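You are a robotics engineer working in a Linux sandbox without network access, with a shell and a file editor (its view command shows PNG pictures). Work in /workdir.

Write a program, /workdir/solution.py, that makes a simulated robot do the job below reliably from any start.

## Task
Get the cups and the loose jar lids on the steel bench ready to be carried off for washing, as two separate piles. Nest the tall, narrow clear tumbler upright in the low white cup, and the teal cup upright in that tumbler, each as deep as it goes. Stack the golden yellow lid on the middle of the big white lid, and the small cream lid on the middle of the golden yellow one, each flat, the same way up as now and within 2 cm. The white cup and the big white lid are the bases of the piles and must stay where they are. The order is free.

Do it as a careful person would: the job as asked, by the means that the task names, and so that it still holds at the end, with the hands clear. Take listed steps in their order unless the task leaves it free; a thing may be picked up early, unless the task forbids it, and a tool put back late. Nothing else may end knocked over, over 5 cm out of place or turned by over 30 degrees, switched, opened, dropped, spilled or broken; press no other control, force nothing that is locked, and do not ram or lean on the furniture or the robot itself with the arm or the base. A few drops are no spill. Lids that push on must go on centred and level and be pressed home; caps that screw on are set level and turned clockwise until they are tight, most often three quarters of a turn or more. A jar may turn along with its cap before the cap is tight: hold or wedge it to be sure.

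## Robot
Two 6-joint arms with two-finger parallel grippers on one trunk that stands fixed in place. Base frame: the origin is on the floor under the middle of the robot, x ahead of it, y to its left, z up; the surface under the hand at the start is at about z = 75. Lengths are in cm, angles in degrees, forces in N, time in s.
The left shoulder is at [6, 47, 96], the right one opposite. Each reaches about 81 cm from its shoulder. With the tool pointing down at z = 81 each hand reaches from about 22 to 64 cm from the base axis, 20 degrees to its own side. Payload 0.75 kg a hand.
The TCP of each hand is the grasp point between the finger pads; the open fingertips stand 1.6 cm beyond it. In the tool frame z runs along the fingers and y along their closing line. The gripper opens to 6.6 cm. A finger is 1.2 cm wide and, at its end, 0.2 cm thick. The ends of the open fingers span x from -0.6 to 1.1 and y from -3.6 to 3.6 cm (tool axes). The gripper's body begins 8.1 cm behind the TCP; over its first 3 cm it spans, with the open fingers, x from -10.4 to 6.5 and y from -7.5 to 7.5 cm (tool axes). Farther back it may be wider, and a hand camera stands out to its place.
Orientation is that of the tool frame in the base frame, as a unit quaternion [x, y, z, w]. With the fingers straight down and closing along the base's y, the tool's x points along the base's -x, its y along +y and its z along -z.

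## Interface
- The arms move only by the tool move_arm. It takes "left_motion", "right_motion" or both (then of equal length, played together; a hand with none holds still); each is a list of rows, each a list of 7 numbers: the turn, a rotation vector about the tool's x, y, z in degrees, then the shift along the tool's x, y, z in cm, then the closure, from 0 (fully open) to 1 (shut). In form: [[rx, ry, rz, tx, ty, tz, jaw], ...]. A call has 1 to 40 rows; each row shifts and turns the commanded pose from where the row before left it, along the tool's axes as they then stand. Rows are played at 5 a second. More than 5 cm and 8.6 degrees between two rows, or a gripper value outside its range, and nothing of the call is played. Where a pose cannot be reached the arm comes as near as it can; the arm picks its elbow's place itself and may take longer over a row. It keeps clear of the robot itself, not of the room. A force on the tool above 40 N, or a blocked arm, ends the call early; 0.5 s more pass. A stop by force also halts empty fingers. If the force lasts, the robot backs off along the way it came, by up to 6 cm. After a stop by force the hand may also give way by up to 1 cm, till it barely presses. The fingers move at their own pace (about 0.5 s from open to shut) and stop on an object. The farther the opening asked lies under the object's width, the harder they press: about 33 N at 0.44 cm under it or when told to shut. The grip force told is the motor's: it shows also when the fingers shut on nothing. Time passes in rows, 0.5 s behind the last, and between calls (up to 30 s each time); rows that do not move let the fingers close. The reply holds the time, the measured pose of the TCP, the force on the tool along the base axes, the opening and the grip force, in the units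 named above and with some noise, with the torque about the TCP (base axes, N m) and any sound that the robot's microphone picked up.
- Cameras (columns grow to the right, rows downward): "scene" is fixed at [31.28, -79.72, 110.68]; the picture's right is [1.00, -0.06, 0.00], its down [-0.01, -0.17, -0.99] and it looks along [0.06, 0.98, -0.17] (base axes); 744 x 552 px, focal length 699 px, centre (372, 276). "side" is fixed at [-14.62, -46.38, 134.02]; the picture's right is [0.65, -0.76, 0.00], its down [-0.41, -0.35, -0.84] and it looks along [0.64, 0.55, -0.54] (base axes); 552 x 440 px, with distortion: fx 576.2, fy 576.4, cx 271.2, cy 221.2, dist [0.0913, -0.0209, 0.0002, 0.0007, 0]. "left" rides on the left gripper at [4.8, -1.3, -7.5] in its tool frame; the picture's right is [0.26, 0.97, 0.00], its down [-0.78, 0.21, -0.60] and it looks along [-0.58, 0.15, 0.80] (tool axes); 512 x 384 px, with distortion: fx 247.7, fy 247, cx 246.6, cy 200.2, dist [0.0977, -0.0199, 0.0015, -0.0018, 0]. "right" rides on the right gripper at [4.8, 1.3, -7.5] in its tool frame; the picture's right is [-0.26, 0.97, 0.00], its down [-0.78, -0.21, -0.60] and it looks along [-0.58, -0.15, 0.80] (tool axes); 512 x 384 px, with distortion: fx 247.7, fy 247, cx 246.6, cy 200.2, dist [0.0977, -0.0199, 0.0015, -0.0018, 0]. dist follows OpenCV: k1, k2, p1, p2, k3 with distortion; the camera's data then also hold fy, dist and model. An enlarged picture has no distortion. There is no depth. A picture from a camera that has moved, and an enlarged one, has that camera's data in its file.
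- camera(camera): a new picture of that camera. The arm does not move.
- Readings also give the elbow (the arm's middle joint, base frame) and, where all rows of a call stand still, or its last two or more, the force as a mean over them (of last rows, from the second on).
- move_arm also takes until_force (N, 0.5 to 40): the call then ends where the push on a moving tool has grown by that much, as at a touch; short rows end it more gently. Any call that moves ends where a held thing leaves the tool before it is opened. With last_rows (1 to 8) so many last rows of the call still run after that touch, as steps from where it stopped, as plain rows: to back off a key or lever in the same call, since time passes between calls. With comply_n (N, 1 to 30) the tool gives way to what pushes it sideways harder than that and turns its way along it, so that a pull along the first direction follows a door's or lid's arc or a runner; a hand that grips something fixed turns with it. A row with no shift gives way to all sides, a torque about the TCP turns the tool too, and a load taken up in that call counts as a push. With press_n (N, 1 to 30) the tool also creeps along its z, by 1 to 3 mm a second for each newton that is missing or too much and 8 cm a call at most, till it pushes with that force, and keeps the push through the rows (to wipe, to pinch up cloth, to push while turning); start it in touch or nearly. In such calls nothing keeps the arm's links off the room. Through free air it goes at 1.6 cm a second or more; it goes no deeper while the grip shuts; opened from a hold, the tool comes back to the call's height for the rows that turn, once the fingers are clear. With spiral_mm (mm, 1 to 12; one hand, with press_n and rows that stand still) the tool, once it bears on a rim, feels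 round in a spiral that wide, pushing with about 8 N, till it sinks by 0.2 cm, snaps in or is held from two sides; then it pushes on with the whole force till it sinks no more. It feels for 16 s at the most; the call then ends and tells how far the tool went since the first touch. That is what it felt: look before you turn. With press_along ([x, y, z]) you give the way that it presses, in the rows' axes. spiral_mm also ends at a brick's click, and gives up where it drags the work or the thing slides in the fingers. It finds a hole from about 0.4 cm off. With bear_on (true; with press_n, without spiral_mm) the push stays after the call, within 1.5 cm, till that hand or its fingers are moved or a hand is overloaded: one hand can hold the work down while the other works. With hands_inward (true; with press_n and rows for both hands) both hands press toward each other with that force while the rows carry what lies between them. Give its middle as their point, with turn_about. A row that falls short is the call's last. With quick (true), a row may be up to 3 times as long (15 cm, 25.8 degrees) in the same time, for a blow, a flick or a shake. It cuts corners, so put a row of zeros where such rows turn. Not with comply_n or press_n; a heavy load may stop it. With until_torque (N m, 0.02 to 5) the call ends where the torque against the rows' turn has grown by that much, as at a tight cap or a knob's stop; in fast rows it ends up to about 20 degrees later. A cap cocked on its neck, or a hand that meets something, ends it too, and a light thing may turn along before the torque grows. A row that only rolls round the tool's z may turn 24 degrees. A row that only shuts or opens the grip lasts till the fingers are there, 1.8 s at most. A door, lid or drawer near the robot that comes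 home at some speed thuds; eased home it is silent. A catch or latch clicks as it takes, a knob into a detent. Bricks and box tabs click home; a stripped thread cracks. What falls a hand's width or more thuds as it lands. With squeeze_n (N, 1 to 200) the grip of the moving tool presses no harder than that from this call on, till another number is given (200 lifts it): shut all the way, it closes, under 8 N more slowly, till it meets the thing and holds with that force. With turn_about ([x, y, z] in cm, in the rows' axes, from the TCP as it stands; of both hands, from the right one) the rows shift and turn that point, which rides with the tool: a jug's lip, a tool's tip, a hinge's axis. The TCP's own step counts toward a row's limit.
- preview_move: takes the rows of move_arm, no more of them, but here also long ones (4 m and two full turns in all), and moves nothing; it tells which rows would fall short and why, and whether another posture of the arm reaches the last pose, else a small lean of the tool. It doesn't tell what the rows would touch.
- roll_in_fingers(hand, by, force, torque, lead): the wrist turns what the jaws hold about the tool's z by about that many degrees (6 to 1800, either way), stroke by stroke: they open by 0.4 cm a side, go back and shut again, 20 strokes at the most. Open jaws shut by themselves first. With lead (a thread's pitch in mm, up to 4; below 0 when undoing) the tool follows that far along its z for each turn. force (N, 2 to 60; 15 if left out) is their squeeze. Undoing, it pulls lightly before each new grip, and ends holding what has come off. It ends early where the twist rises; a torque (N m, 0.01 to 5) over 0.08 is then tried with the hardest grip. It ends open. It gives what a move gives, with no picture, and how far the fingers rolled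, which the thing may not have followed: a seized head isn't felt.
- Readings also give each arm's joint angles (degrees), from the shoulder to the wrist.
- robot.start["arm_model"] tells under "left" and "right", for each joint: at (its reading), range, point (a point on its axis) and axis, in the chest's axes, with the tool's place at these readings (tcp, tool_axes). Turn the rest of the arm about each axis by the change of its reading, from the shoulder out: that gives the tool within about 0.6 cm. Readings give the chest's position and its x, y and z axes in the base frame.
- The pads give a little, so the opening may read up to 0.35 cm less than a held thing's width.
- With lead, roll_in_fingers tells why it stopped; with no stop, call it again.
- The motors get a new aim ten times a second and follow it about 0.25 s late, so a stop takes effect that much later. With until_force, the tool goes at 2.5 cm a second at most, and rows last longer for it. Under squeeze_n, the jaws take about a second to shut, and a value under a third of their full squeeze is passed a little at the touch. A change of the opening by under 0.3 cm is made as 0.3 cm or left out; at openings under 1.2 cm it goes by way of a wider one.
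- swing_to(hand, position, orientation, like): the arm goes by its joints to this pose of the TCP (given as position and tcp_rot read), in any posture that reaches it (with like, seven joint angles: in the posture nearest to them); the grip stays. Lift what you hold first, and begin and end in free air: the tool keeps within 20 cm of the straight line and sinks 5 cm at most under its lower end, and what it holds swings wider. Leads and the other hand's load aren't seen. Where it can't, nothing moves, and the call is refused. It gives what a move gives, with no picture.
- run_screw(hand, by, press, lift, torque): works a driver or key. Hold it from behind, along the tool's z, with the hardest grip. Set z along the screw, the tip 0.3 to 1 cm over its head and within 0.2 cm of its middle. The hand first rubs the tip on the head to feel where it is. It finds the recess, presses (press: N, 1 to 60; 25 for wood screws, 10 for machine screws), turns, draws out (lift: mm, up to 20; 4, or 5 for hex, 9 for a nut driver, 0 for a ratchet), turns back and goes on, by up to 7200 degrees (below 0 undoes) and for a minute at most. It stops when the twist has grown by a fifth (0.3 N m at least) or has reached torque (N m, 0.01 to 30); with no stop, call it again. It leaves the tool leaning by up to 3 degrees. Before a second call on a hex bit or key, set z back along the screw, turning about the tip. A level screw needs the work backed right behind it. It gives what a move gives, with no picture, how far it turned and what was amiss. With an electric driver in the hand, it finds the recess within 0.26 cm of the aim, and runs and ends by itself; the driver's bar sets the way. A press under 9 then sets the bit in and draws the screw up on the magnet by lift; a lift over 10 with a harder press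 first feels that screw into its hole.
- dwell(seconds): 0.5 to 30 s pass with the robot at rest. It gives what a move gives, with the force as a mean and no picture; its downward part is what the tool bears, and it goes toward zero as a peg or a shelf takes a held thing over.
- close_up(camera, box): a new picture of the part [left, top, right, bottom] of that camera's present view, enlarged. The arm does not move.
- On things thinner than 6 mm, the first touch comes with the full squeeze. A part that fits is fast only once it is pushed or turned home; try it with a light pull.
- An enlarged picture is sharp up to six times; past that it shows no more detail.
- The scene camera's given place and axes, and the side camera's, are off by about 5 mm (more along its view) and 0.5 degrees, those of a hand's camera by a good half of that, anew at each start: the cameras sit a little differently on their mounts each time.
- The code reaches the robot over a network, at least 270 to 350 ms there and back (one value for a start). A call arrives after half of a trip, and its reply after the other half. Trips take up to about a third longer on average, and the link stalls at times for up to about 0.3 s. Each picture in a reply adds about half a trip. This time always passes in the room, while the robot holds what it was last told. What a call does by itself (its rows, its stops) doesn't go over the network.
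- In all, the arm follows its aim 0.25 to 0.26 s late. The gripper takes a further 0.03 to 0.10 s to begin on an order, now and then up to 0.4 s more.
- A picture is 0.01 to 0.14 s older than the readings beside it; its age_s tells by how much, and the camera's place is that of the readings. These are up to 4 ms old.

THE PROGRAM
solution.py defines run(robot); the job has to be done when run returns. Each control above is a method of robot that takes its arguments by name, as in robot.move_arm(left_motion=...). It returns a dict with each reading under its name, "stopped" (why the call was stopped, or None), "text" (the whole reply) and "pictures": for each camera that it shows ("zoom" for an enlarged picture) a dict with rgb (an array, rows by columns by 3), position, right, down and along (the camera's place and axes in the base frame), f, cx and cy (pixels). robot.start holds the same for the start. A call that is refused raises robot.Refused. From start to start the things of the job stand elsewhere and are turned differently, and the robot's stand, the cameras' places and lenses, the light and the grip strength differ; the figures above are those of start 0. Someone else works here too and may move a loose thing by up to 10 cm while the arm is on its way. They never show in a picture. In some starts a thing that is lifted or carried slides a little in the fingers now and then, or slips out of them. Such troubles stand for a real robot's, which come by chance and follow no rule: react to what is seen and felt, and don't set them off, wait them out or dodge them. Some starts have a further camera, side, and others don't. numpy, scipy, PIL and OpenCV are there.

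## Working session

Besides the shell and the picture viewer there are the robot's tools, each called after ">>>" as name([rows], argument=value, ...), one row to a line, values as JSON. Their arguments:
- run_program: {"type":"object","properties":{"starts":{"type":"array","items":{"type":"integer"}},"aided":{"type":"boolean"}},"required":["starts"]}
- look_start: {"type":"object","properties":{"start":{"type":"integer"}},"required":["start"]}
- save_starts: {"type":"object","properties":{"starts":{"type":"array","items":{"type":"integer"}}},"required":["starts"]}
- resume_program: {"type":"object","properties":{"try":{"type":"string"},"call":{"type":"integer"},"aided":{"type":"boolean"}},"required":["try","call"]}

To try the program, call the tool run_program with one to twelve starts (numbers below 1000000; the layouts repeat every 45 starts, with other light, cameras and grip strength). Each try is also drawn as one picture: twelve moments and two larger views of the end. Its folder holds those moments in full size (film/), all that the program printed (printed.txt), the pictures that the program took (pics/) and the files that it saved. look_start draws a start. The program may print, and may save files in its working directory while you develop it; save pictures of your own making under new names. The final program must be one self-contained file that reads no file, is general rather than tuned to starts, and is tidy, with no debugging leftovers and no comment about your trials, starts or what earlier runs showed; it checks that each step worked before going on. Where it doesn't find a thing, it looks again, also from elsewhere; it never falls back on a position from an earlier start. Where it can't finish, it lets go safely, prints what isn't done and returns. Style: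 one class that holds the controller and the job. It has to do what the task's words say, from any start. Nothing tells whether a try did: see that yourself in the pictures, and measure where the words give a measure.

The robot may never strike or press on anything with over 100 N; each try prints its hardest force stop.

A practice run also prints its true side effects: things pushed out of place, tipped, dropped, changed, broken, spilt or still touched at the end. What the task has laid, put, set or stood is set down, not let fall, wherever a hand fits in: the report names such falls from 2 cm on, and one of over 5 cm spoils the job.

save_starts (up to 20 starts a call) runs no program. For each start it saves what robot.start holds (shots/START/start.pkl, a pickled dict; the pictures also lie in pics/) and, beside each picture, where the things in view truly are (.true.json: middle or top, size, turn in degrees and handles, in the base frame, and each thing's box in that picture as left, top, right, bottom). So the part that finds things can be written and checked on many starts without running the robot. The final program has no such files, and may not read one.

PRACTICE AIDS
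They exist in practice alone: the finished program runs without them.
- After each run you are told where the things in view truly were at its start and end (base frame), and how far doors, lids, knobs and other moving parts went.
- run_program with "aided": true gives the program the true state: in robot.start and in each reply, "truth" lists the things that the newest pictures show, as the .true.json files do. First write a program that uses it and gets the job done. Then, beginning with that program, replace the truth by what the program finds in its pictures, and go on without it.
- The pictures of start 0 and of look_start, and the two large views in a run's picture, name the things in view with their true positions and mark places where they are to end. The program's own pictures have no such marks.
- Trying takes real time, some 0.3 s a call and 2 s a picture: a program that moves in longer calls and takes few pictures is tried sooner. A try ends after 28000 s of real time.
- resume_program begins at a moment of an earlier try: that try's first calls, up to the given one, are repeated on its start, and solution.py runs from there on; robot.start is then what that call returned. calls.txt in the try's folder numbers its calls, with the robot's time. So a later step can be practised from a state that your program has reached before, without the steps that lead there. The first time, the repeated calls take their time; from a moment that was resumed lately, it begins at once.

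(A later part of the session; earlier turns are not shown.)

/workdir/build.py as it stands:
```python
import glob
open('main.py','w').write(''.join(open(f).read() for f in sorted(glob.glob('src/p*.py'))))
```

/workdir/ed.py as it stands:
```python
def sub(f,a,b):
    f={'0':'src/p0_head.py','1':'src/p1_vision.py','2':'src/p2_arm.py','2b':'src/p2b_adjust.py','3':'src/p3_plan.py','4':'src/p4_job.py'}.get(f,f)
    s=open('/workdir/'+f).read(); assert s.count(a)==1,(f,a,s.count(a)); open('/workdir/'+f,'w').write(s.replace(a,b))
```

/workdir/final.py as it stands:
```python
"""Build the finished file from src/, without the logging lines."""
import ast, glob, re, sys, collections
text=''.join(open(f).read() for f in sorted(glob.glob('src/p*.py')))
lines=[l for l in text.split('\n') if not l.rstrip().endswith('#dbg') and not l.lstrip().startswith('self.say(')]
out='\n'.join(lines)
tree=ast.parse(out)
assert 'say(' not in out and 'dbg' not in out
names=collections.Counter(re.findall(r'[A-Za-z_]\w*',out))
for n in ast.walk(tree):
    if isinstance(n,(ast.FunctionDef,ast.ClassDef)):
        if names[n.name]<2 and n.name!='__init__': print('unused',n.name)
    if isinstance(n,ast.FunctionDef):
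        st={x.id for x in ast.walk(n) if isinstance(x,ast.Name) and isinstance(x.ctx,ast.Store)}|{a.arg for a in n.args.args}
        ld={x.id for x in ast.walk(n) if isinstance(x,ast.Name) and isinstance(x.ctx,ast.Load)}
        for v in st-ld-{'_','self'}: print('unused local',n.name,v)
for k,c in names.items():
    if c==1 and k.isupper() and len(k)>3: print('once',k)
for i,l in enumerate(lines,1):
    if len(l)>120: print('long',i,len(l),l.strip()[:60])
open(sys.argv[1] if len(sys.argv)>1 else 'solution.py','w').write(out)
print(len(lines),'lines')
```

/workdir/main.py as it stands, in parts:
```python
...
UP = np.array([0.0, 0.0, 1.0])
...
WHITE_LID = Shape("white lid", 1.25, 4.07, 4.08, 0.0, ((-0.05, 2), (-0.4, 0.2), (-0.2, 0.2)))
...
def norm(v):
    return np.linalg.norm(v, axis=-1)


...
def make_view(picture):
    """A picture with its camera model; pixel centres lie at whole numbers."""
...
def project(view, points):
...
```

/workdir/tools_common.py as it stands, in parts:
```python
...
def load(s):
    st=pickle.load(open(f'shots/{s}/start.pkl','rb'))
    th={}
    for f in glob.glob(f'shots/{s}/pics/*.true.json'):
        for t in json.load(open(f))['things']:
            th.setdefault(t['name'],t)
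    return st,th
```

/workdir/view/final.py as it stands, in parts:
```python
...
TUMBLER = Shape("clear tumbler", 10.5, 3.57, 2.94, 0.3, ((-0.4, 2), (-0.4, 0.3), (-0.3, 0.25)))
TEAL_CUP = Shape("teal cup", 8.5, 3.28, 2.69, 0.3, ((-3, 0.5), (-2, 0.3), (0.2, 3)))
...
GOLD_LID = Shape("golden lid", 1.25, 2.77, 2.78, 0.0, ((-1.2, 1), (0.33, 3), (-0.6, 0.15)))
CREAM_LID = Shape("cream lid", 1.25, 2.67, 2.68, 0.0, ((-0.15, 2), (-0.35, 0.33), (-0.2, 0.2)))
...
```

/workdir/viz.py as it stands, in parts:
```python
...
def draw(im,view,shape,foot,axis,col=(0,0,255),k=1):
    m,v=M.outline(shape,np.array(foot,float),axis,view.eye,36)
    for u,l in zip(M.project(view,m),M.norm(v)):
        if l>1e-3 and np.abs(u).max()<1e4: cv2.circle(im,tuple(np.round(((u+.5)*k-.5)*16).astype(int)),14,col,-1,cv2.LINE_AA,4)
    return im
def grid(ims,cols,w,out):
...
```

>>> run_program(starts=[450,452,471,479], aided=true)

```text
start 450: the program ran to its end; ended at 178 s after 91 calls; force stops 0; side effects: none; picture: runs/035_start450/film.png
truly, at the start (base frame, cm): tooth glass middle [50.1, -22.7, 80.3], turned -96.0 degrees; weighing cup middle [36.0, -15.4, 78.0], turned 20.0 degrees; rinsing cup middle [58.1, -7.3, 79.3], turned 14.0 degrees; day cream lid middle [44.0, 0.0, 75.6], turned 90.0 degrees; night cream lid middle [32.0, 2.0, 75.6], turned 90.0 degrees; eye balm lid middle [40.0, 10.0, 75.6], turned 90.0 degrees; shoe polisher switch middle [48.5, 23.0, 85.0], slid to 0.0 (shut 0.0, open 2.2); polishing brush middle [58.0, 4.3, 87.0], turned to -0.0 degrees (shut 0.0, open 360.0); shoe dryer middle [48.5, -42.0, 87.5], turned -90.0 degrees; shoe polisher middle [58.0, 19.0, 85.0], turned -90.0 degrees
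truly, at the end (base frame, cm): tooth glass middle [50.1, -22.7, 80.3], turned -96.0 degrees; weighing cup middle [36.0, -15.4, 78.0], turned 20.0 degrees; rinsing cup middle [58.1, -7.3, 79.3], turned 14.0 degrees; day cream lid middle [32.0, 2.1, 76.9], turned 90.0 degrees; night cream lid middle [32.0, 2.0, 75.6], turned 90.0 degrees; eye balm lid middle [31.9, 2.4, 78.2], turned 60.0 degrees; shoe polisher switch middle [48.5, 23.0, 85.0], slid to 0.0 (shut 0.0, open 2.2); shoe polisher middle [58.0, 19.0, 85.0], turned -90.0 degrees; left ankle boot middle [32.0, 52.0, 84.3], turned 90.0 degrees; shoe dryer middle [48.5, -42.0, 87.5], turned -90.0 degrees; polishing brush middle [58.0, 4.3, 87.0], turned to -0.0 degrees (shut 0.0, open 360.0)
truly, parts that move: shoe polisher switch slides from 0 (shut) to 22 (open) mm: 0 at the start, 0 to 0 on the way, 0 at the end; polishing brush turns from 0 (shut) to 360 (open) degrees: -0 at the start, -0 to -0 on the way, -0 at the end; dehumidifier switch slides from 0 (shut) to 20 (open) mm: 0 at the start, 0 to 0 on the way, 0 at the end
Not done: the clear tumbler is not seen in its place with the white cup.
Not done: the teal cup is not seen in its place with the clear tumbler.

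start 452: the program ran to its end; ended at 180 s after 95 calls; force stops 0; side effects: none; picture: runs/035_start452/film.png
truly, at the start (base frame, cm): tooth glass middle [47.8, -20.5, 80.3], turned -179.0 degrees; weighing cup middle [32.7, -18.3, 78.0], turned 69.0 degrees; rinsing cup middle [60.6, -21.2, 79.3], turned -69.0 degrees; day cream lid middle [49.0, -5.0, 75.6], turned 90.0 degrees; night cream lid middle [37.0, -3.0, 75.6], turned 90.0 degrees; eye balm lid middle [45.0, 5.0, 75.6], turned 90.0 degrees; shoe polisher switch middle [53.5, 18.0, 85.0], slid to 0.0 (shut 0.0, open 2.2); polishing brush middle [63.0, -0.7, 87.0], turned to -0.0 degrees (shut 0.0, open 360.0); shoe polisher middle [63.0, 14.0, 85.0], turned -90.0 degrees; shoe dryer middle [53.5, -47.0, 87.5], turned -90.0 degrees
truly, at the end (base frame, cm): tooth glass middle [47.8, -20.5, 80.3], turned -179.0 degrees; weighing cup middle [32.7, -18.3, 78.0], turned 69.0 degrees; rinsing cup middle [60.6, -21.2, 79.3], turned -69.0 degrees; day cream lid middle [37.0, -3.2, 76.9], turned 90.0 degrees; night cream lid middle [37.1, -3.2, 75.6], turned 90.0 degrees; eye balm lid middle [37.1, -3.2, 78.2], turned 90.0 degrees; shoe polisher switch middle [53.5, 18.0, 85.0], slid to 0.0 (shut 0.0, open 2.2); left ankle boot middle [37.0, 47.0, 84.3], turned 90.0 degrees; shoe polisher middle [63.0, 14.0, 85.0], turned -90.0 degrees; shoe dryer middle [53.5, -47.0, 87.5], turned -90.0 degrees
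truly, parts that move: shoe polisher switch slides from 0 (shut) to 22 (open) mm: 0 at the start, 0 to 0 on the way, 0 at the end; polishing brush turns from 0 (shut) to 360 (open) degrees: -0 at the start, -0 to -0 on the way, -0 at the end
Not done: the clear tumbler is not seen in its place with the white cup.
Not done: the teal cup is not seen in its place with the clear tumbler.

start 471: the program ran to its end; ended at 180 s after 92 calls; force stops 0; side effects: none; picture: runs/035_start471/film.png
truly, at the start (base frame, cm): tooth glass middle [49.6, -26.4, 80.3], turned 120.0 degrees; weighing cup middle [25.1, -20.4, 78.0], turned 22.0 degrees; rinsing cup middle [60.1, -9.5, 79.3], turned -151.0 degrees; day cream lid middle [44.0, -5.0, 75.6], turned 90.0 degrees; night cream lid middle [32.0, -3.0, 75.6], turned 90.0 degrees; eye balm lid middle [40.0, 5.0, 75.6], turned 90.0 degrees; shoe polisher switch middle [48.5, 18.0, 85.0], slid to 0.0 (shut 0.0, open 2.2); polishing brush middle [58.0, -0.7, 87.0], turned to -0.0 degrees (shut 0.0, open 360.0); shoe polisher middle [58.0, 14.0, 85.0], turned -90.0 degrees; shoe dryer middle [48.5, -47.0, 87.5], turned -90.0 degrees
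truly, at the end (base frame, cm): tooth glass middle [49.6, -26.4, 80.3], turned 120.0 degrees; weighing cup middle [25.1, -20.4, 78.0], turned 22.0 degrees; rinsing cup middle [60.1, -9.5, 79.3], turned -151.0 degrees; day cream lid middle [31.9, -2.9, 76.9], turned 90.0 degrees; night cream lid middle [31.9, -3.0, 75.6], turned 90.0 degrees; eye balm lid middle [32.1, -2.7, 78.2], turned 90.0 degrees; shoe polisher switch middle [48.5, 18.0, 85.0], slid to 0.0 (shut 0.0, open 2.2); shoe polisher middle [58.0, 14.0, 85.0], turned -90.0 degrees; left ankle boot middle [32.0, 47.0, 84.3], turned 90.0 degrees; shoe dryer middle [48.5, -47.0, 87.5], turned -90.0 degrees; polishing brush middle [58.0, -0.7, 87.0], turned to -0.0 degrees (shut 0.0, open 360.0)
truly, parts that move: shoe polisher switch slides from 0 (shut) to 22 (open) mm: 0 at the start, 0 to 0 on the way, 0 at the end; polishing brush turns from 0 (shut) to 360 (open) degrees: -0 at the start, -0 to -0 on the way, -0 at the end; dehumidifier switch slides from 0 (shut) to 20 (open) mm: 0 at the start, 0 to 0 on the way, 0 at the end
Not done: the clear tumbler is not seen in its place with the white cup.
Not done: the teal cup is not seen in its place with the clear tumbler.

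start 479: the program ran to its end; ended at 178 s after 92 calls; force stops 0; side effects: none; picture: runs/035_start479/film.png
truly, at the start (base frame, cm): tooth glass middle [40.3, -22.2, 80.3], turned 160.0 degrees; weighing cup middle [45.6, -11.3, 78.0], turned -78.0 degrees; rinsing cup middle [58.3, -10.7, 79.3], turned -131.0 degrees; day cream lid middle [49.0, 0.0, 75.6], turned 90.0 degrees; night cream lid middle [37.0, 2.0, 75.6], turned 90.0 degrees; eye balm lid middle [45.0, 10.0, 75.6], turned 90.0 degrees; shoe polisher switch middle [53.5, 23.0, 85.0], slid to 0.0 (shut 0.0, open 2.2); polishing brush middle [63.0, 4.3, 87.0], turned to -0.0 degrees (shut 0.0, open 360.0); shoe polisher middle [63.0, 19.0, 85.0], turned -90.0 degrees; shoe dryer middle [53.5, -42.0, 87.5], turned -90.0 degrees
truly, at the end (base frame, cm): tooth glass middle [40.3, -22.2, 80.3], turned 160.0 degrees; weighing cup middle [45.6, -11.3, 78.0], turned -78.0 degrees; rinsing cup middle [58.3, -10.7, 79.3], turned -131.0 degrees; day cream lid middle [36.9, 2.0, 76.9], turned 90.0 degrees; night cream lid middle [37.0, 2.0, 75.6], turned 90.0 degrees; eye balm lid middle [36.9, 2.0, 78.2], turned 90.0 degrees; shoe polisher switch middle [53.5, 23.0, 85.0], slid to 0.0 (shut 0.0, open 2.2); left ankle boot middle [37.0, 52.0, 84.3], turned 90.0 degrees; shoe polisher middle [63.0, 19.0, 85.0], turned -90.0 degrees; dehumidifier switch middle [56.5, 55.0, 108.0], slid to 0.0 (shut 0.0, open 2.0); shoe dryer middle [53.5, -42.0, 87.5], turned -90.0 degrees; polishing brush middle [63.0, 4.3, 87.0], turned to -0.0 degrees (shut 0.0, open 360.0)
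truly, parts that move: shoe polisher switch slides from 0 (shut) to 22 (open) mm: 0 at the start, 0 to 0 on the way, 0 at the end; polishing brush turns from 0 (shut) to 360 (open) degrees: -0 at the start, -0 to -0 on the way, -0 at the end; dehumidifier switch slides from 0 (shut) to 20 (open) mm: 0 at the start, 0 to 0 on the way, 0 at the end
Not done: the clear tumbler is not seen in its place with the white cup.
Not done: the teal cup is not seen in its place with the clear tumbler.
```

```bash
cd /workdir; cp old/final_b.py solution.py; for d in $(ls -d runs/* | tail -4); do echo "## $d"; grep -E "NUDGE|PUT| off |drive|grip " $d/log.txt | awk '/ off /{n=0;keep=$0;next} keep{print keep; keep=""; n=6} /NUDGE/{print;next} n>0{print;n--}' | cut -c1-150 | grep -vE "^$" | tail -22; done
```

```text
## runs/035_start450
 43    96  off [0.03 0.09 0.54]
 44   101   drive left 5 [ 0.    0.16 -0.1 ] [0.03 0.02 0.05] [-0.8, 3.0, -1.8] 5.39
 45   102   drive left 4 [-0.01  0.05 -0.01] [ 0.03 -0.03  0.08] [-3.5, 11.8, -1.5] 5.39
 46   104  grip left 0.00 6.58 0.00 [-0.1, -1.0, -1.3]
 47   106   drive left 8 [-0.04 -0.08 -0.04] [ 0.03 -0.03  0.08] [0.1, -1.4, -1.6] 6.58
 48   108   drive left 7 [ 0.01 -0.03 -0.08] [ 0.05 -0.    0.09] [0.2, 5.7, -1.9] 6.58
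 53   114   drive right 7 [ 0.07 -0.03 -0.07] [-0.02 -0.03  0.05] [-0.7, -2.9, -5.0] 6.61
 76   149  off [0.04 0.25 0.92]
 77   154   drive left 5 [-0.02  0.01 -0.17] [-0.02 -0.03  0.02] [-1.2, 1.5, -3.6] 5.16
 78   156   drive left 4 [-0.14  0.17 -0.  ] [-0.01 -0.03  0.07] [-3.3, 6.3, -3.4] 5.16
 79   158  grip left 0.00 6.58 0.10 [3.3, -6.9, 0.8]
 80   161   drive left 8 [-0.01 -0.02 -0.08] [-0.01 -0.03  0.07] [1.8, -4.4, -1.2] 6.58
 81   163   drive left 8 [ 0.04 -0.09  0.02] [-0.01 -0.02  0.09] [-2.7, 5.1, -2.8] 6.58
 86   169   drive right 10 [ 0.   -0.05  0.1 ] [-0.04 -0.02  0.07] [2.6, 1.4, 4.4] 6.61
## runs/035_start452
 34    86 NUDGE day cream lid [0.1 0.  0.1] ['take', 'pick_up', 'grip', 'set_fingers']
 44    95  off [ 0.02 -0.15  0.55]
 45   100   drive right 5 [-0.02 -0.07  0.03] [ 0.   -0.09 -0.02] [2.7, 6.3, -1.3] 5.39
 46   102 NUDGE night cream lid [0.  0.1 0.1] ['put', 'release', 'glide', 'drive']
 46   102   drive right 5 [-0.04 -0.06 -0.01] [ 0.01 -0.06 -0.03] [1.4, 0.6, -2.6] 5.39
 47   104 NUDGE night cream lid [ 0.1 -0.3 -0.1] ['put', 'release', 'loosen', 'set_fingers']
 47   104  grip right 0.00 6.58 0.10 [2.2, 7.3, -1.4]
 48   106 NUDGE night cream lid [-0.1  0.   0. ] ['withdraw', 'lift', 'glide', 'drive']
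 48   106   drive right 8 [ 0.09  0.02 -0.05] [ 0.01 -0.06 -0.03] [3.9, 9.1, -1.4] 6.58
 49   108   drive right 7 [ 0.1   0.02 -0.3 ] [-0.02 -0.07 -0.01] [0.2, -0.4, -3.2] 6.58
 55   122   drive right 43 [-0.04 -0.13 -0.06] [-0.05 -0.08  0.08] [2.9, 2.1, 3.6] 6.58
 79   152  off [-0.11  0.08  0.54]
 80   158   drive left 5 [-0.2   0.07 -0.2 ] [ 0.07 -0.05  0.1 ] [-6.5, 6.9, -2.1] 5.16
 81   159   drive left 4 [ 0.13 -0.01  0.11] [ 0.13 -0.07  0.15] [2.0, -2.7, -1.7] 5.16
 82   161   drive left 5 [ 0.01 -0.02  0.05] [ 0.09 -0.07  0.12] [-1.8, 2.6, -1.9] 5.16
 83   163 NUDGE night cream lid [0.1 0.  0. ] ['put', 'release', 'loosen', 'set_fingers']
 83   163  grip left 0.00 6.55 0.00 [-3.8, 4.4, -1.3]
 84   165   drive left 8 [ 0.05 -0.08  0.07] [ 0.09 -0.07  0.12] [-2.7, 1.4, -3.5] 6.55
 85   167   drive left 7 [ 0.19 -0.03  0.15] [ 0.07 -0.04  0.1 ] [2.7, -2.5, 0.0] 6.55
## runs/035_start471
 33    87 NUDGE day cream lid [0.  0.1 0.1] ['take', 'pick_up', 'grip', 'set_fingers']
 43    96  off [-0.11  0.02  0.63]
 44   101   drive right 5 [ 0.04 -0.03 -0.13] [ 0.   -0.03  0.02] [-0.8, -1.6, -1.6] 5.44
 45   103   drive right 4 [-0.02  0.07  0.  ] [-0.01 -0.02  0.06] [-0.1, 0.8, -1.9] 5.44
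 46   104 NUDGE night cream lid [-0.1  0.   0. ] ['put', 'release', 'loosen', 'set_fingers']
 46   104  grip right 0.00 6.60 0.00 [2.5, 4.2, -1.7]
 47   107   drive right 8 [ 0.06  0.01 -0.  ] [-0.01 -0.02  0.06] [2.3, 9.9, -1.8] 6.60
 48   109   drive right 7 [-0.09 -0.03 -0.14] [-0.03 -0.02  0.06] [-0.1, -4.1, -2.1] 6.60
 54   124   drive right 48 [0.02 0.09 0.05] [-0.   -0.01  0.1 ] [4.8, 3.7, 3.1] 6.60
 77   153  off [0.21 0.01 0.8 ]
 78   158   drive left 5 [-0.01 -0.06  0.05] [0.07 0.04 0.15] [1.5, -4.2, 0.1] 5.24
 79   160   drive left 5 [0.09 0.17 0.24] [0.08 0.06 0.13] [-5.6, 11.1, -2.2] 5.24
 80   162  grip left 0.00 6.60 0.10 [2.4, -4.9, 0.0]
 81   164   drive left 8 [-0.03  0.1   0.08] [0.08 0.06 0.13] [-6.6, 12.5, -3.7] 6.60
 82   167   drive left 7 [ 0.03  0.15 -0.14] [0.09 0.03 0.11] [-8.3, 15.4, -5.2] 6.60
 87   172   drive right 6 [-0.07 -0.01  0.08] [-0.   -0.04  0.09] [0.6, 1.2, -0.2] 6.60
## runs/035_start479
 34    90 NUDGE day cream lid [0.1 0.1 0.1] ['take', 'pick_up', 'grip', 'set_fingers']
 44   100  off [-0.07 -0.2   0.77]
 45   105   drive left 5 [-0.    0.11 -0.09] [ 0.02  0.1  -0.  ] [-0.8, 2.0, -0.7] 5.37
 46   107   drive left 4 [-0.01  0.   -0.02] [0.02 0.06 0.03] [1.5, -3.1, -2.3] 5.37
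 47   108  grip left 0.00 6.56 0.00 [-0.5, 1.0, -2.6]
 48   111 NUDGE day cream lid [-0.1  0.   0. ] ['withdraw', 'lift', 'glide', 'drive']
 48   111   drive left 8 [-0.01 -0.07  0.2 ] [0.02 0.06 0.03] [2.9, -5.3, -2.0] 6.56
 49   113   drive left 7 [ 0.09 -0.03  0.26] [ 0.02  0.08 -0.04] [4.8, -8.6, -0.3] 6.56
 54   119   drive right 8 [-0.04  0.01 -0.09] [-0.05 -0.01  0.03] [-2.1, 1.9, -2.5] 6.59
 77   150  off [-0.27 -0.12  0.64]
 78   157   drive left 5 [-0.1   0.09 -0.14] [ 0.07 -0.01 -0.  ] [-3.0, 5.8, -0.6] 5.16
 79   158   drive left 4 [ 0.06 -0.07  0.01] [ 0.09 -0.03  0.04] [-1.0, 1.6, -2.2] 5.16
 80   160  grip left 0.00 6.56 0.00 [-2.0, 0.8, -2.2]
 81   162   drive left 8 [-0.   -0.05 -0.03] [ 0.09 -0.03  0.04] [3.4, -3.3, -0.8] 6.56
 82   165   drive left 7 [ 0.14 -0.07  0.18] [ 0.1  -0.02  0.05] [6.2, -8.1, 1.2] 6.56
 87   171   drive right 10 [-0.08  0.03 -0.09] [-0.04 -0.02  0.06] [-3.3, 0.9, -6.2] 6.59
```

```bash
cd /workdir; python3 - <<'E'
from ed import sub
sub('0','''# How far over its seat a thing is let go. The teal cup would wedge in the tumbler if it were pressed in.
LET_GO = {GOLD_LID: 0.1, CREAM_LID: 0.1, TUMBLER: 0.15, TEAL_CUP: 1.6}''','''# How far over its seat a thing is let go, so as not to drag its base. The teal cup would wedge if it were pressed in.
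LET_GO = {GOLD_LID: 0.3, CREAM_LID: 0.3, TUMBLER: 0.25, TEAL_CUP: 1.6}''')
E
python3 build.py; python3 final.py solution.py | tail -2; cp solution.py old/final_c.py
```

```text
once COLOR_RGB2HSV
1531 lines
```

>>> run_program(starts=[495,497,500,508,516,524])

```text
start 495: the program ran to its end; ended at 312 s after 189 calls; force stops 0; side effects: none; picture: runs/036_start495/film.png
truly, at the start (base frame, cm): tooth glass middle [50.1, -22.7, 80.3], turned -96.0 degrees; weighing cup middle [36.0, -15.4, 78.0], turned 20.0 degrees; rinsing cup middle [58.1, -7.3, 79.3], turned 14.0 degrees; day cream lid middle [44.0, 0.0, 75.6], turned 90.0 degrees; night cream lid middle [32.0, 2.0, 75.6], turned 90.0 degrees; eye balm lid middle [40.0, 10.0, 75.6], turned 90.0 degrees; shoe polisher switch middle [48.5, 23.0, 85.0], slid to 0.0 (shut 0.0, open 2.2); polishing brush middle [58.0, 4.3, 87.0], turned to -0.0 degrees (shut 0.0, open 360.0); shoe dryer middle [48.5, -42.0, 87.5], turned -90.0 degrees; shoe polisher middle [58.0, 19.0, 85.0], turned -90.0 degrees
truly, at the end (base frame, cm): tooth glass middle [35.9, -15.3, 80.7], turned -99.0 degrees; weighing cup middle [36.0, -15.4, 78.0], turned 20.0 degrees; rinsing cup middle [35.9, -15.3, 83.0], turned 40.0 degrees; day cream lid middle [31.9, 1.9, 76.9], turned 90.0 degrees; night cream lid middle [32.0, 2.0, 75.6], turned 90.0 degrees; eye balm lid middle [32.0, 2.1, 78.2], turned 88.0 degrees; shoe polisher switch middle [48.5, 23.0, 85.0], slid to 0.0 (shut 0.0, open 2.2); shoe polisher middle [58.0, 19.0, 85.0], turned -90.0 degrees; left ankle boot middle [32.0, 52.0, 84.3], turned 90.0 degrees; shoe dryer middle [48.5, -42.0, 87.5], turned -90.0 degrees; shoe dryer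 start button middle [59.7, -52.0, 89.0], slid to -0.0 (shut 0.0, open 0.3); polishing brush middle [58.0, 4.3, 87.0], turned to -0.0 degrees (shut 0.0, open 360.0)
truly, parts that move: shoe polisher switch slides from 0 (shut) to 22 (open) mm: 0 at the start, 0 to 0 on the way, 0 at the end; polishing brush turns from 0 (shut) to 360 (open) degrees: -0 at the start, -0 to -0 on the way, -0 at the end; dehumidifier switch slides from 0 (shut) to 20 (open) mm: 0 at the start, 0 to 0 on the way, 0 at the end; shoe dryer start button slides from 0 (shut) to 3 (open) mm: -0 at the start, -0 to -0 on the way, -0 at the end
Setback: the teal cup is not seen where it should be.

start 497: the program ran to its end; ended at 564 s after 286 calls; force stops 0; side effects: none; picture: runs/036_start497/film.png
truly, at the start (base frame, cm): tooth glass middle [47.8, -20.5, 80.3], turned -179.0 degrees; weighing cup middle [32.7, -18.3, 78.0], turned 69.0 degrees; rinsing cup middle [60.6, -21.2, 79.3], turned -69.0 degrees; day cream lid middle [49.0, -5.0, 75.6], turned 90.0 degrees; night cream lid middle [37.0, -3.0, 75.6], turned 90.0 degrees; eye balm lid middle [45.0, 5.0, 75.6], turned 90.0 degrees; shoe polisher switch middle [53.5, 18.0, 85.0], slid to 0.0 (shut 0.0, open 2.2); polishing brush middle [63.0, -0.7, 87.0], turned to -0.0 degrees (shut 0.0, open 360.0); shoe polisher middle [63.0, 14.0, 85.0], turned -90.0 degrees
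truly, at the end (base frame, cm): tooth glass middle [32.7, -18.4, 80.7], turned 176.0 degrees; weighing cup middle [32.7, -18.3, 78.0], turned 70.0 degrees; rinsing cup middle [32.7, -18.4, 82.9], turned -37.0 degrees; day cream lid middle [35.9, -2.6, 76.9], turned 92.0 degrees; night cream lid middle [36.2, -2.8, 75.6], turned 92.0 degrees; eye balm lid middle [35.6, -2.9, 78.2], turned 77.0 degrees; shoe polisher switch middle [53.5, 18.0, 85.0], slid to 0.0 (shut 0.0, open 2.2); left ankle boot middle [37.0, 47.0, 84.3], turned 90.0 degrees; shoe polisher middle [63.0, 14.0, 85.0], turned -90.0 degrees; dehumidifier switch middle [56.5, 50.0, 108.0], slid to 0.0 (shut 0.0, open 2.0); shoe dryer middle [53.5, -47.0, 87.5], turned -90.0 degrees
truly, parts that move: shoe polisher switch slides from 0 (shut) to 22 (open) mm: 0 at the start, 0 to 0 on the way, 0 at the end; polishing brush turns from 0 (shut) to 360 (open) degrees: -0 at the start, -0 to -0 on the way, 0 at the end; dehumidifier switch slides from 0 (shut) to 20 (open) mm: 0 at the start, 0 to 0 on the way, 0 at the end; shoe dryer start button slides from 0 (shut) to 3 (open) mm: -0 at the start, -0 to -0 on the way, -0 at the end
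Setback: the teal cup is not seen where it should be.
Setback: a move was stopped: stopped in row 10 (right hand): the held thing left the tool; the commanded pose is now the measured one.

start 500: the program ran to its end; ended at 282 s after 160 calls; force stops 0; side effects: none; picture: runs/036_start500/film.png
truly, at the start (base frame, cm): tooth glass middle [49.8, -21.2, 80.3], turned 175.0 degrees; weighing cup middle [33.3, -18.4, 78.0], turned -152.0 degrees; rinsing cup middle [55.6, -10.1, 79.3], turned 134.0 degrees; day cream lid middle [44.0, 0.0, 75.6], turned 90.0 degrees; night cream lid middle [32.0, 2.0, 75.6], turned 90.0 degrees; eye balm lid middle [40.0, 10.0, 75.6], turned 90.0 degrees; shoe polisher switch middle [48.5, 23.0, 85.0], slid to 0.0 (shut 0.0, open 2.2); polishing brush middle [58.0, 4.3, 87.0], turned to -0.0 degrees (shut 0.0, open 360.0); shoe polisher middle [58.0, 19.0, 85.0], turned -90.0 degrees; shoe dryer middle [48.5, -42.0, 87.5], turned -90.0 degrees; shoe dryer start button middle [59.7, -52.0, 89.0], slid to -0.0 (shut 0.0, open 0.3)
truly, at the end (base frame, cm): tooth glass middle [33.2, -18.4, 80.7], turned 175.0 degrees; weighing cup middle [33.3, -18.4, 78.0], turned -152.0 degrees; rinsing cup middle [33.1, -18.4, 82.9], turned 137.0 degrees; day cream lid middle [31.9, 2.1, 76.9], turned 89.0 degrees; night cream lid middle [32.0, 2.0, 75.6], turned 90.0 degrees; eye balm lid middle [32.0, 2.0, 78.2], turned 90.0 degrees; shoe polisher switch middle [48.5, 23.0, 85.0], slid to 0.0 (shut 0.0, open 2.2); shoe polisher middle [58.0, 19.0, 85.0], turned -90.0 degrees; shoe dryer middle [48.5, -42.0, 87.5], turned -90.0 degrees; left ankle boot middle [32.0, 52.0, 84.3], turned 90.0 degrees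; polishing brush middle [58.0, 4.3, 87.0], turned to -0.0 degrees (shut 0.0, open 360.0); shoe dryer start button middle [59.7, -52.0, 89.0], slid to -0.0 (shut 0.0, open 0.3)
truly, parts that move: shoe polisher switch slides from 0 (shut) to 22 (open) mm: 0 at the start, 0 to 0 on the way, 0 at the end; polishing brush turns from 0 (shut) to 360 (open) degrees: -0 at the start, -0 to -0 on the way, -0 at the end; shoe dryer start button slides from 0 (shut) to 3 (open) mm: -0 at the start, -0 to -0 on the way, -0 at the end

start 508: the program ran to its end; ended at 329 s after 184 calls; force stops 0; side effects: none; picture: runs/036_start508/film.png
truly, at the start (base frame, cm): tooth glass middle [52.3, -20.7, 80.3], turned 149.0 degrees; weighing cup middle [32.8, -11.2, 78.0], turned 157.0 degrees; rinsing cup middle [64.4, -17.0, 79.3], turned 16.0 degrees; day cream lid middle [49.0, 0.0, 75.6], turned 90.0 degrees; night cream lid middle [37.0, 2.0, 75.6], turned 90.0 degrees; eye balm lid middle [45.0, 10.0, 75.6], turned 90.0 degrees; shoe polisher switch middle [53.5, 23.0, 85.0], slid to 0.0 (shut 0.0, open 2.2); polishing brush middle [63.0, 4.3, 87.0], turned to -0.0 degrees (shut 0.0, open 360.0); shoe polisher middle [63.0, 19.0, 85.0], turned -90.0 degrees
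truly, at the end (base frame, cm): tooth glass middle [32.8, -11.3, 80.7], turned 150.0 degrees; weighing cup middle [32.8, -11.2, 78.0], turned 157.0 degrees; rinsing cup middle [32.8, -11.2, 82.9], turned 8.0 degrees; day cream lid middle [36.9, 2.1, 76.9], turned 60.0 degrees; night cream lid middle [37.0, 2.0, 75.6], turned 90.0 degrees; eye balm lid middle [36.9, 2.1, 78.2], turned 75.0 degrees; shoe polisher switch middle [53.5, 23.0, 85.0], slid to 0.0 (shut 0.0, open 2.2); left ankle boot middle [37.0, 52.0, 84.3], turned 90.0 degrees; shoe polisher middle [63.0, 19.0, 85.0], turned -90.0 degrees; shoe dryer middle [53.5, -42.0, 87.5], turned -90.0 degrees; shoe dryer start button middle [64.7, -52.0, 89.0], slid to -0.0 (shut 0.0, open 0.3)
truly, parts that move: shoe polisher switch slides from 0 (shut) to 22 (open) mm: 0 at the start, 0 to 0 on the way, 0 at the end; polishing brush turns from 0 (shut) to 360 (open) degrees: -0 at the start, -0 to -0 on the way, -0 at the end; dehumidifier switch slides from 0 (shut) to 20 (open) mm: 0 at the start, 0 to 0 on the way, 0 at the end; shoe dryer start button slides from 0 (shut) to 3 (open) mm: -0 at the start, -0 to -0 on the way, -0 at the end
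Setback: the clear tumbler is not seen where it should be.

start 516: the program ran to its end; ended at 296 s after 163 calls; force stops 0; side effects: none; picture: runs/036_start516/film.png
truly, at the start (base frame, cm): tooth glass middle [49.6, -26.4, 80.3], turned 120.0 degrees; weighing cup middle [25.1, -20.4, 78.0], turned 22.0 degrees; rinsing cup middle [60.1, -9.5, 79.3], turned -151.0 degrees; day cream lid middle [44.0, -5.0, 75.6], turned 90.0 degrees; night cream lid middle [32.0, -3.0, 75.6], turned 90.0 degrees; eye balm lid middle [40.0, 5.0, 75.6], turned 90.0 degrees; shoe polisher switch middle [48.5, 18.0, 85.0], slid to 0.0 (shut 0.0, open 2.2); polishing brush middle [58.0, -0.7, 87.0], turned to -0.0 degrees (shut 0.0, open 360.0); shoe polisher middle [58.0, 14.0, 85.0], turned -90.0 degrees; shoe dryer middle [48.5, -47.0, 87.5], turned -90.0 degrees
truly, at the end (base frame, cm): tooth glass middle [25.0, -20.6, 80.7], turned 113.0 degrees; weighing cup middle [25.1, -20.4, 78.0], turned 22.0 degrees; rinsing cup middle [25.0, -20.6, 83.0], turned -180.0 degrees; day cream lid middle [31.9, -3.0, 76.9], turned 90.0 degrees; night cream lid middle [32.0, -3.0, 75.6], turned 90.0 degrees; eye balm lid middle [31.9, -3.0, 78.2], turned 90.0 degrees; shoe polisher switch middle [48.5, 18.0, 85.0], slid to 0.0 (shut 0.0, open 2.2); shoe polisher middle [58.0, 14.0, 85.0], turned -90.0 degrees; left ankle boot middle [32.0, 47.0, 84.3], turned 90.0 degrees; shoe dryer middle [48.5, -47.0, 87.5], turned -90.0 degrees; polishing brush middle [58.0, -0.7, 87.0], turned to -0.0 degrees (shut 0.0, open 360.0); shoe dryer start button middle [59.7, -57.0, 89.0], slid to -0.0 (shut 0.0, open 0.3)
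truly, parts that move: shoe polisher switch slides from 0 (shut) to 22 (open) mm: 0 at the start, 0 to 0 on the way, 0 at the end; polishing brush turns from 0 (shut) to 360 (open) degrees: -0 at the start, -0 to -0 on the way, -0 at the end; shoe dryer start button slides from 0 (shut) to 3 (open) mm: -0 at the start, -0 to -0 on the way, -0 at the end

start 524: the program ran to its end; ended at 306 s after 181 calls; force stops 0; side effects: none; picture: runs/036_start524/film.png
truly, at the start (base frame, cm): tooth glass middle [40.3, -22.2, 80.3], turned 160.0 degrees; weighing cup middle [45.6, -11.3, 78.0], turned -77.0 degrees; rinsing cup middle [58.3, -10.7, 79.3], turned -131.0 degrees; day cream lid middle [49.0, 0.0, 75.6], turned 90.0 degrees; night cream lid middle [37.0, 2.0, 75.6], turned 90.0 degrees; eye balm lid middle [45.0, 10.0, 75.6], turned 90.0 degrees; shoe polisher switch middle [53.5, 23.0, 85.0], slid to 0.0 (shut 0.0, open 2.2); polishing brush middle [63.0, 4.3, 87.0], turned to -0.0 degrees (shut 0.0, open 360.0); shoe polisher middle [63.0, 19.0, 85.0], turned -90.0 degrees
truly, at the end (base frame, cm): tooth glass middle [45.5, -11.5, 80.7], turned 157.0 degrees; weighing cup middle [45.6, -11.3, 78.0], turned -77.0 degrees; rinsing cup middle [45.5, -11.5, 82.9], turned -134.0 degrees; day cream lid middle [37.0, 1.9, 76.9], turned 90.0 degrees; night cream lid middle [37.0, 2.0, 75.6], turned 90.0 degrees; eye balm lid middle [36.9, 1.9, 78.2], turned 90.0 degrees; shoe polisher switch middle [53.5, 23.0, 85.0], slid to 0.0 (shut 0.0, open 2.2); left ankle boot middle [37.0, 52.0, 84.3], turned 90.0 degrees; shoe polisher middle [63.0, 19.0, 85.0], turned -90.0 degrees; shoe dryer middle [53.5, -42.0, 87.5], turned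 -90.0 degrees; shoe dryer start button middle [64.7, -52.0, 89.0], slid to -0.0 (shut 0.0, open 0.3)
truly, parts that move: shoe polisher switch slides from 0 (shut) to 22 (open) mm: 0 at the start, 0 to 0 on the way, 0 at the end; polishing brush turns from 0 (shut) to 360 (open) degrees: -0 at the start, -0 to -0 on the way, -0 at the end; shoe dryer start button slides from 0 (shut) to 3 (open) mm: -0 at the start, -0 to -0 on the way, -0 at the end
Setback: the teal cup is not seen where it should be.
```

View /workdir/runs/036_start497/film.png

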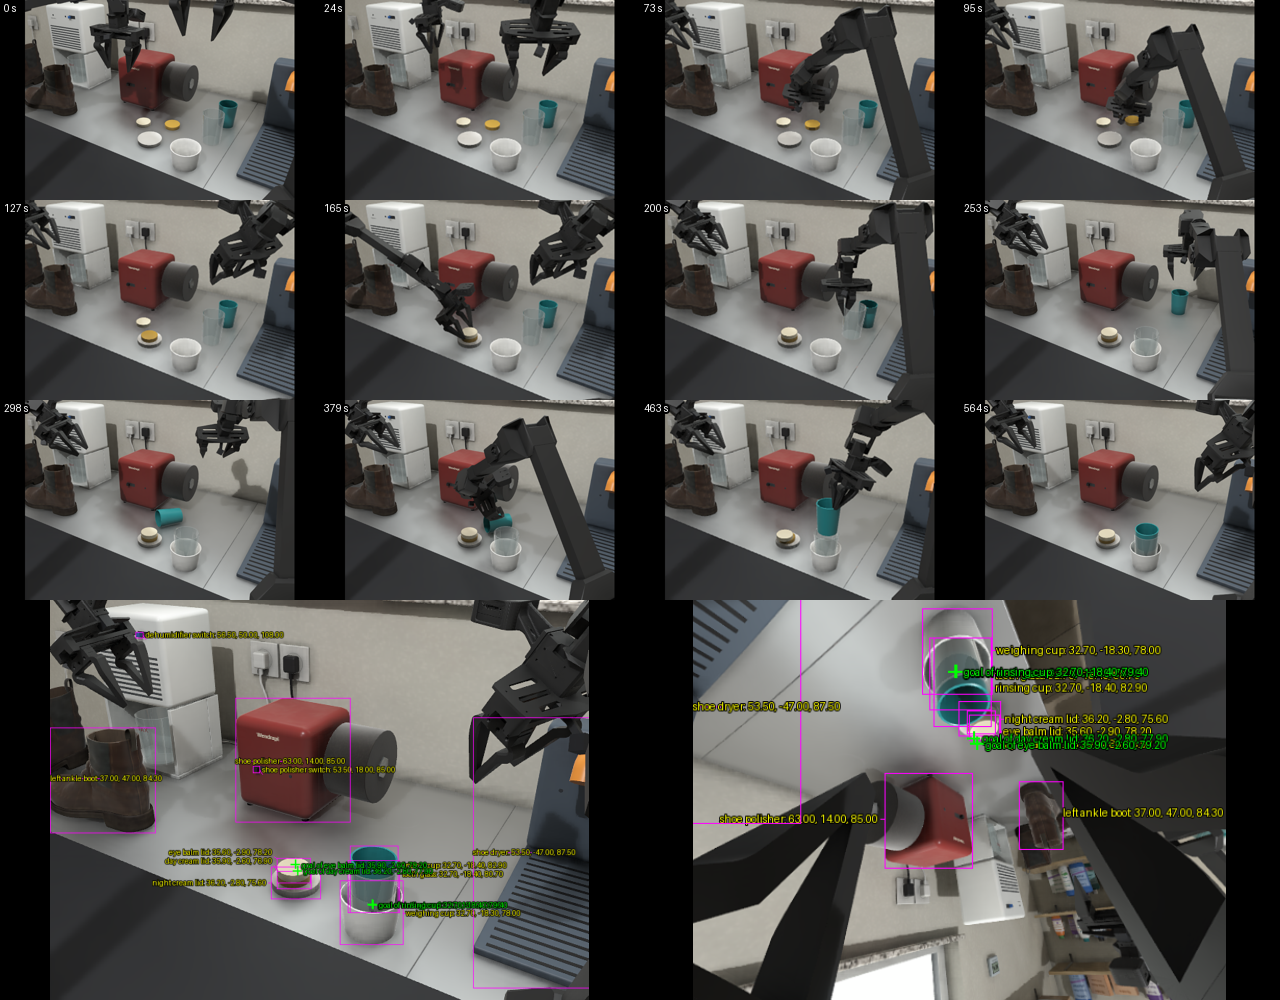

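```bash
cd /workdir; grep -vE "close_up" runs/036_start497/calls.txt | awk '$1+0>115 && $1+0<215' | cut -c1-60 | tr '\n' ';' | cut -c1-2500; echo; ls runs/036_start497/pics | grep -E "scene.png" | tr '\n' ' ' | cut -c1-1500
```

```text
116 223.6 s move_arm;121 229.3 s move_arm;122 234.0 s move_arm;127 239.6 s move_arm;132 245.6 s move_arm;133 248.2 s move_arm;134 249.3 s swing_to;136 250.3 s camera;137 250.8 s camera;139 253.2 s camera;140 253.8 s camera;141 254.4 s camera;142 255.0 s camera;143 260.3 s move_arm;144 265.0 s move_arm;149 270.4 s move_arm;154 276.1 s move_arm;155 277.9 s move_arm;156 279.6 s move_arm;157 281.2 s move_arm;158 283.9 s move_arm;163 290.5 s move_arm;164 292.0 s move_arm;165 294.4 s move_arm;166 296.9 s move_arm;167 298.0 s swing_to;168 298.4 s camera;169 299.0 s camera;170 299.6 s camera;171 300.2 s camera;173 331.4 s camera;174 331.9 s camera;176 343.8 s move_arm;177 352.9 s move_arm;178 355.2 s move_arm;183 361.0 s move_arm;188 367.3 s move_arm;189 368.8 s move_arm;190 372.2 s move_arm;191 373.7 s move_arm;192 376.1 s move_arm;193 378.4 s move_arm;194 378.8 s camera;195 379.4 s camera;196 380.0 s camera;197 380.6 s camera;198 412.6 s move_arm;199 417.2 s move_arm;204 423.5 s move_arm;205 425.2 s move_arm;210 431.0 s move_arm;211 432.7 s move_arm;212 436.6 s move_arm;213 442.4 s move_arm;

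000_scene.png 006_scene.png 163_scene.png 195_scene.png 224_scene.png 
```

```bash
cd /workdir; ls runs/036_start497/pics/*.png | xargs -n1 basename | tr '\n' ' ' | cut -c1-900; python3 - <<'E'
import cv2,glob,json,viz,numpy as np
from main import make_view,project
from PIL import Image
ims=[]
for f in sorted(glob.glob('runs/036_start497/pics/*_scene.png'))[1:]:
    d=json.load(open(f[:-4]+'.json')); d['rgb']=np.array(Image.open(f).convert('RGB')); v=make_view(d); u=project(v,np.array([41,-4,77.])).astype(int)
    ims.append((cv2.imread(f)[max(0,u[1]-75):u[1]+75,max(0,u[0]-100):u[0]+100],f[-13:]))
viz.grid(ims,4,400,'view/n497.jpg')
E
```

```text
000_left.png 000_right.png 000_scene.png 000_side.png 006_scene.png 007_right.png 008_left.png 009_side.png 011_right.png 014_right.png 016_right.png 019_left.png 022_left.png 024_left.png 029_zoom.png 030_zoom.png 031_zoom.png 032_zoom.png 037_zoom.png 038_zoom.png 039_zoom.png 040_zoom.png 047_zoom.png 048_zoom.png 050_zoom.png 051_zoom.png 054_zoom.png 055_zoom.png 056_zoom.png 057_zoom.png 065_zoom.png 066_zoom.png 067_zoom.png 068_zoom.png 073_zoom.png 074_zoom.png 076_zoom.png 077_zoom.png 079_zoom.png 080_zoom.png 081_zoom.png 082_zoom.png 087_zoom.png 088_zoom.png 089_zoom.png 090_zoom.png 093_zoom.png 094_zoom.png 095_zoom.png 096_zoom.png 103_zoom.png 104_zoom.png 105_zoom.png 106_zoom.png 110_zoom.png 111_zoom.png 112_zoom.png 113_zoom.png 116_zoom.png 117_zoom.png 118_zoom.png 119_zoom.png 124_zoom.png 125_zoom.png 126_zoom.png 127_zoom.png 129_zoom.png 130_zoom.png 131_zoom.
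```

View /workdir/view/n497.jpg

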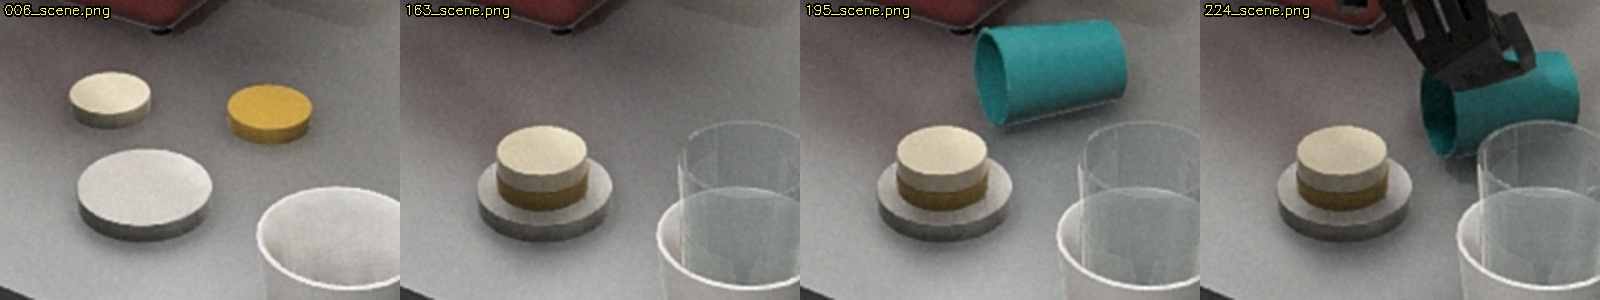

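```bash
cd /workdir; python3 - <<'E'
import cv2,glob,json,viz,numpy as np
from main import *
from PIL import Image
ims=[]; eye=None
for f in sorted(glob.glob('runs/036_start497/pics/*_zoom.png')):
    if int(f[-12:-9])<226: continue
    d=json.load(open(f[:-4]+'.json')); d['rgb']=np.array(Image.open(f).convert('RGB')); v=make_view(d)
    e0=np.array(json.load(open('runs/036_start497/pics/006_scene.json'))['position'])
    if norm(v.eye-e0)>0.1: continue
    im=viz.bgr(v); viz.draw(im,v,WHITE_LID,[37,-3,75],UP); ims.append((im,f[-12:]))
viz.grid(ims[:6],3,520,'view/n497.jpg')
E
```

```text
(no output)
```

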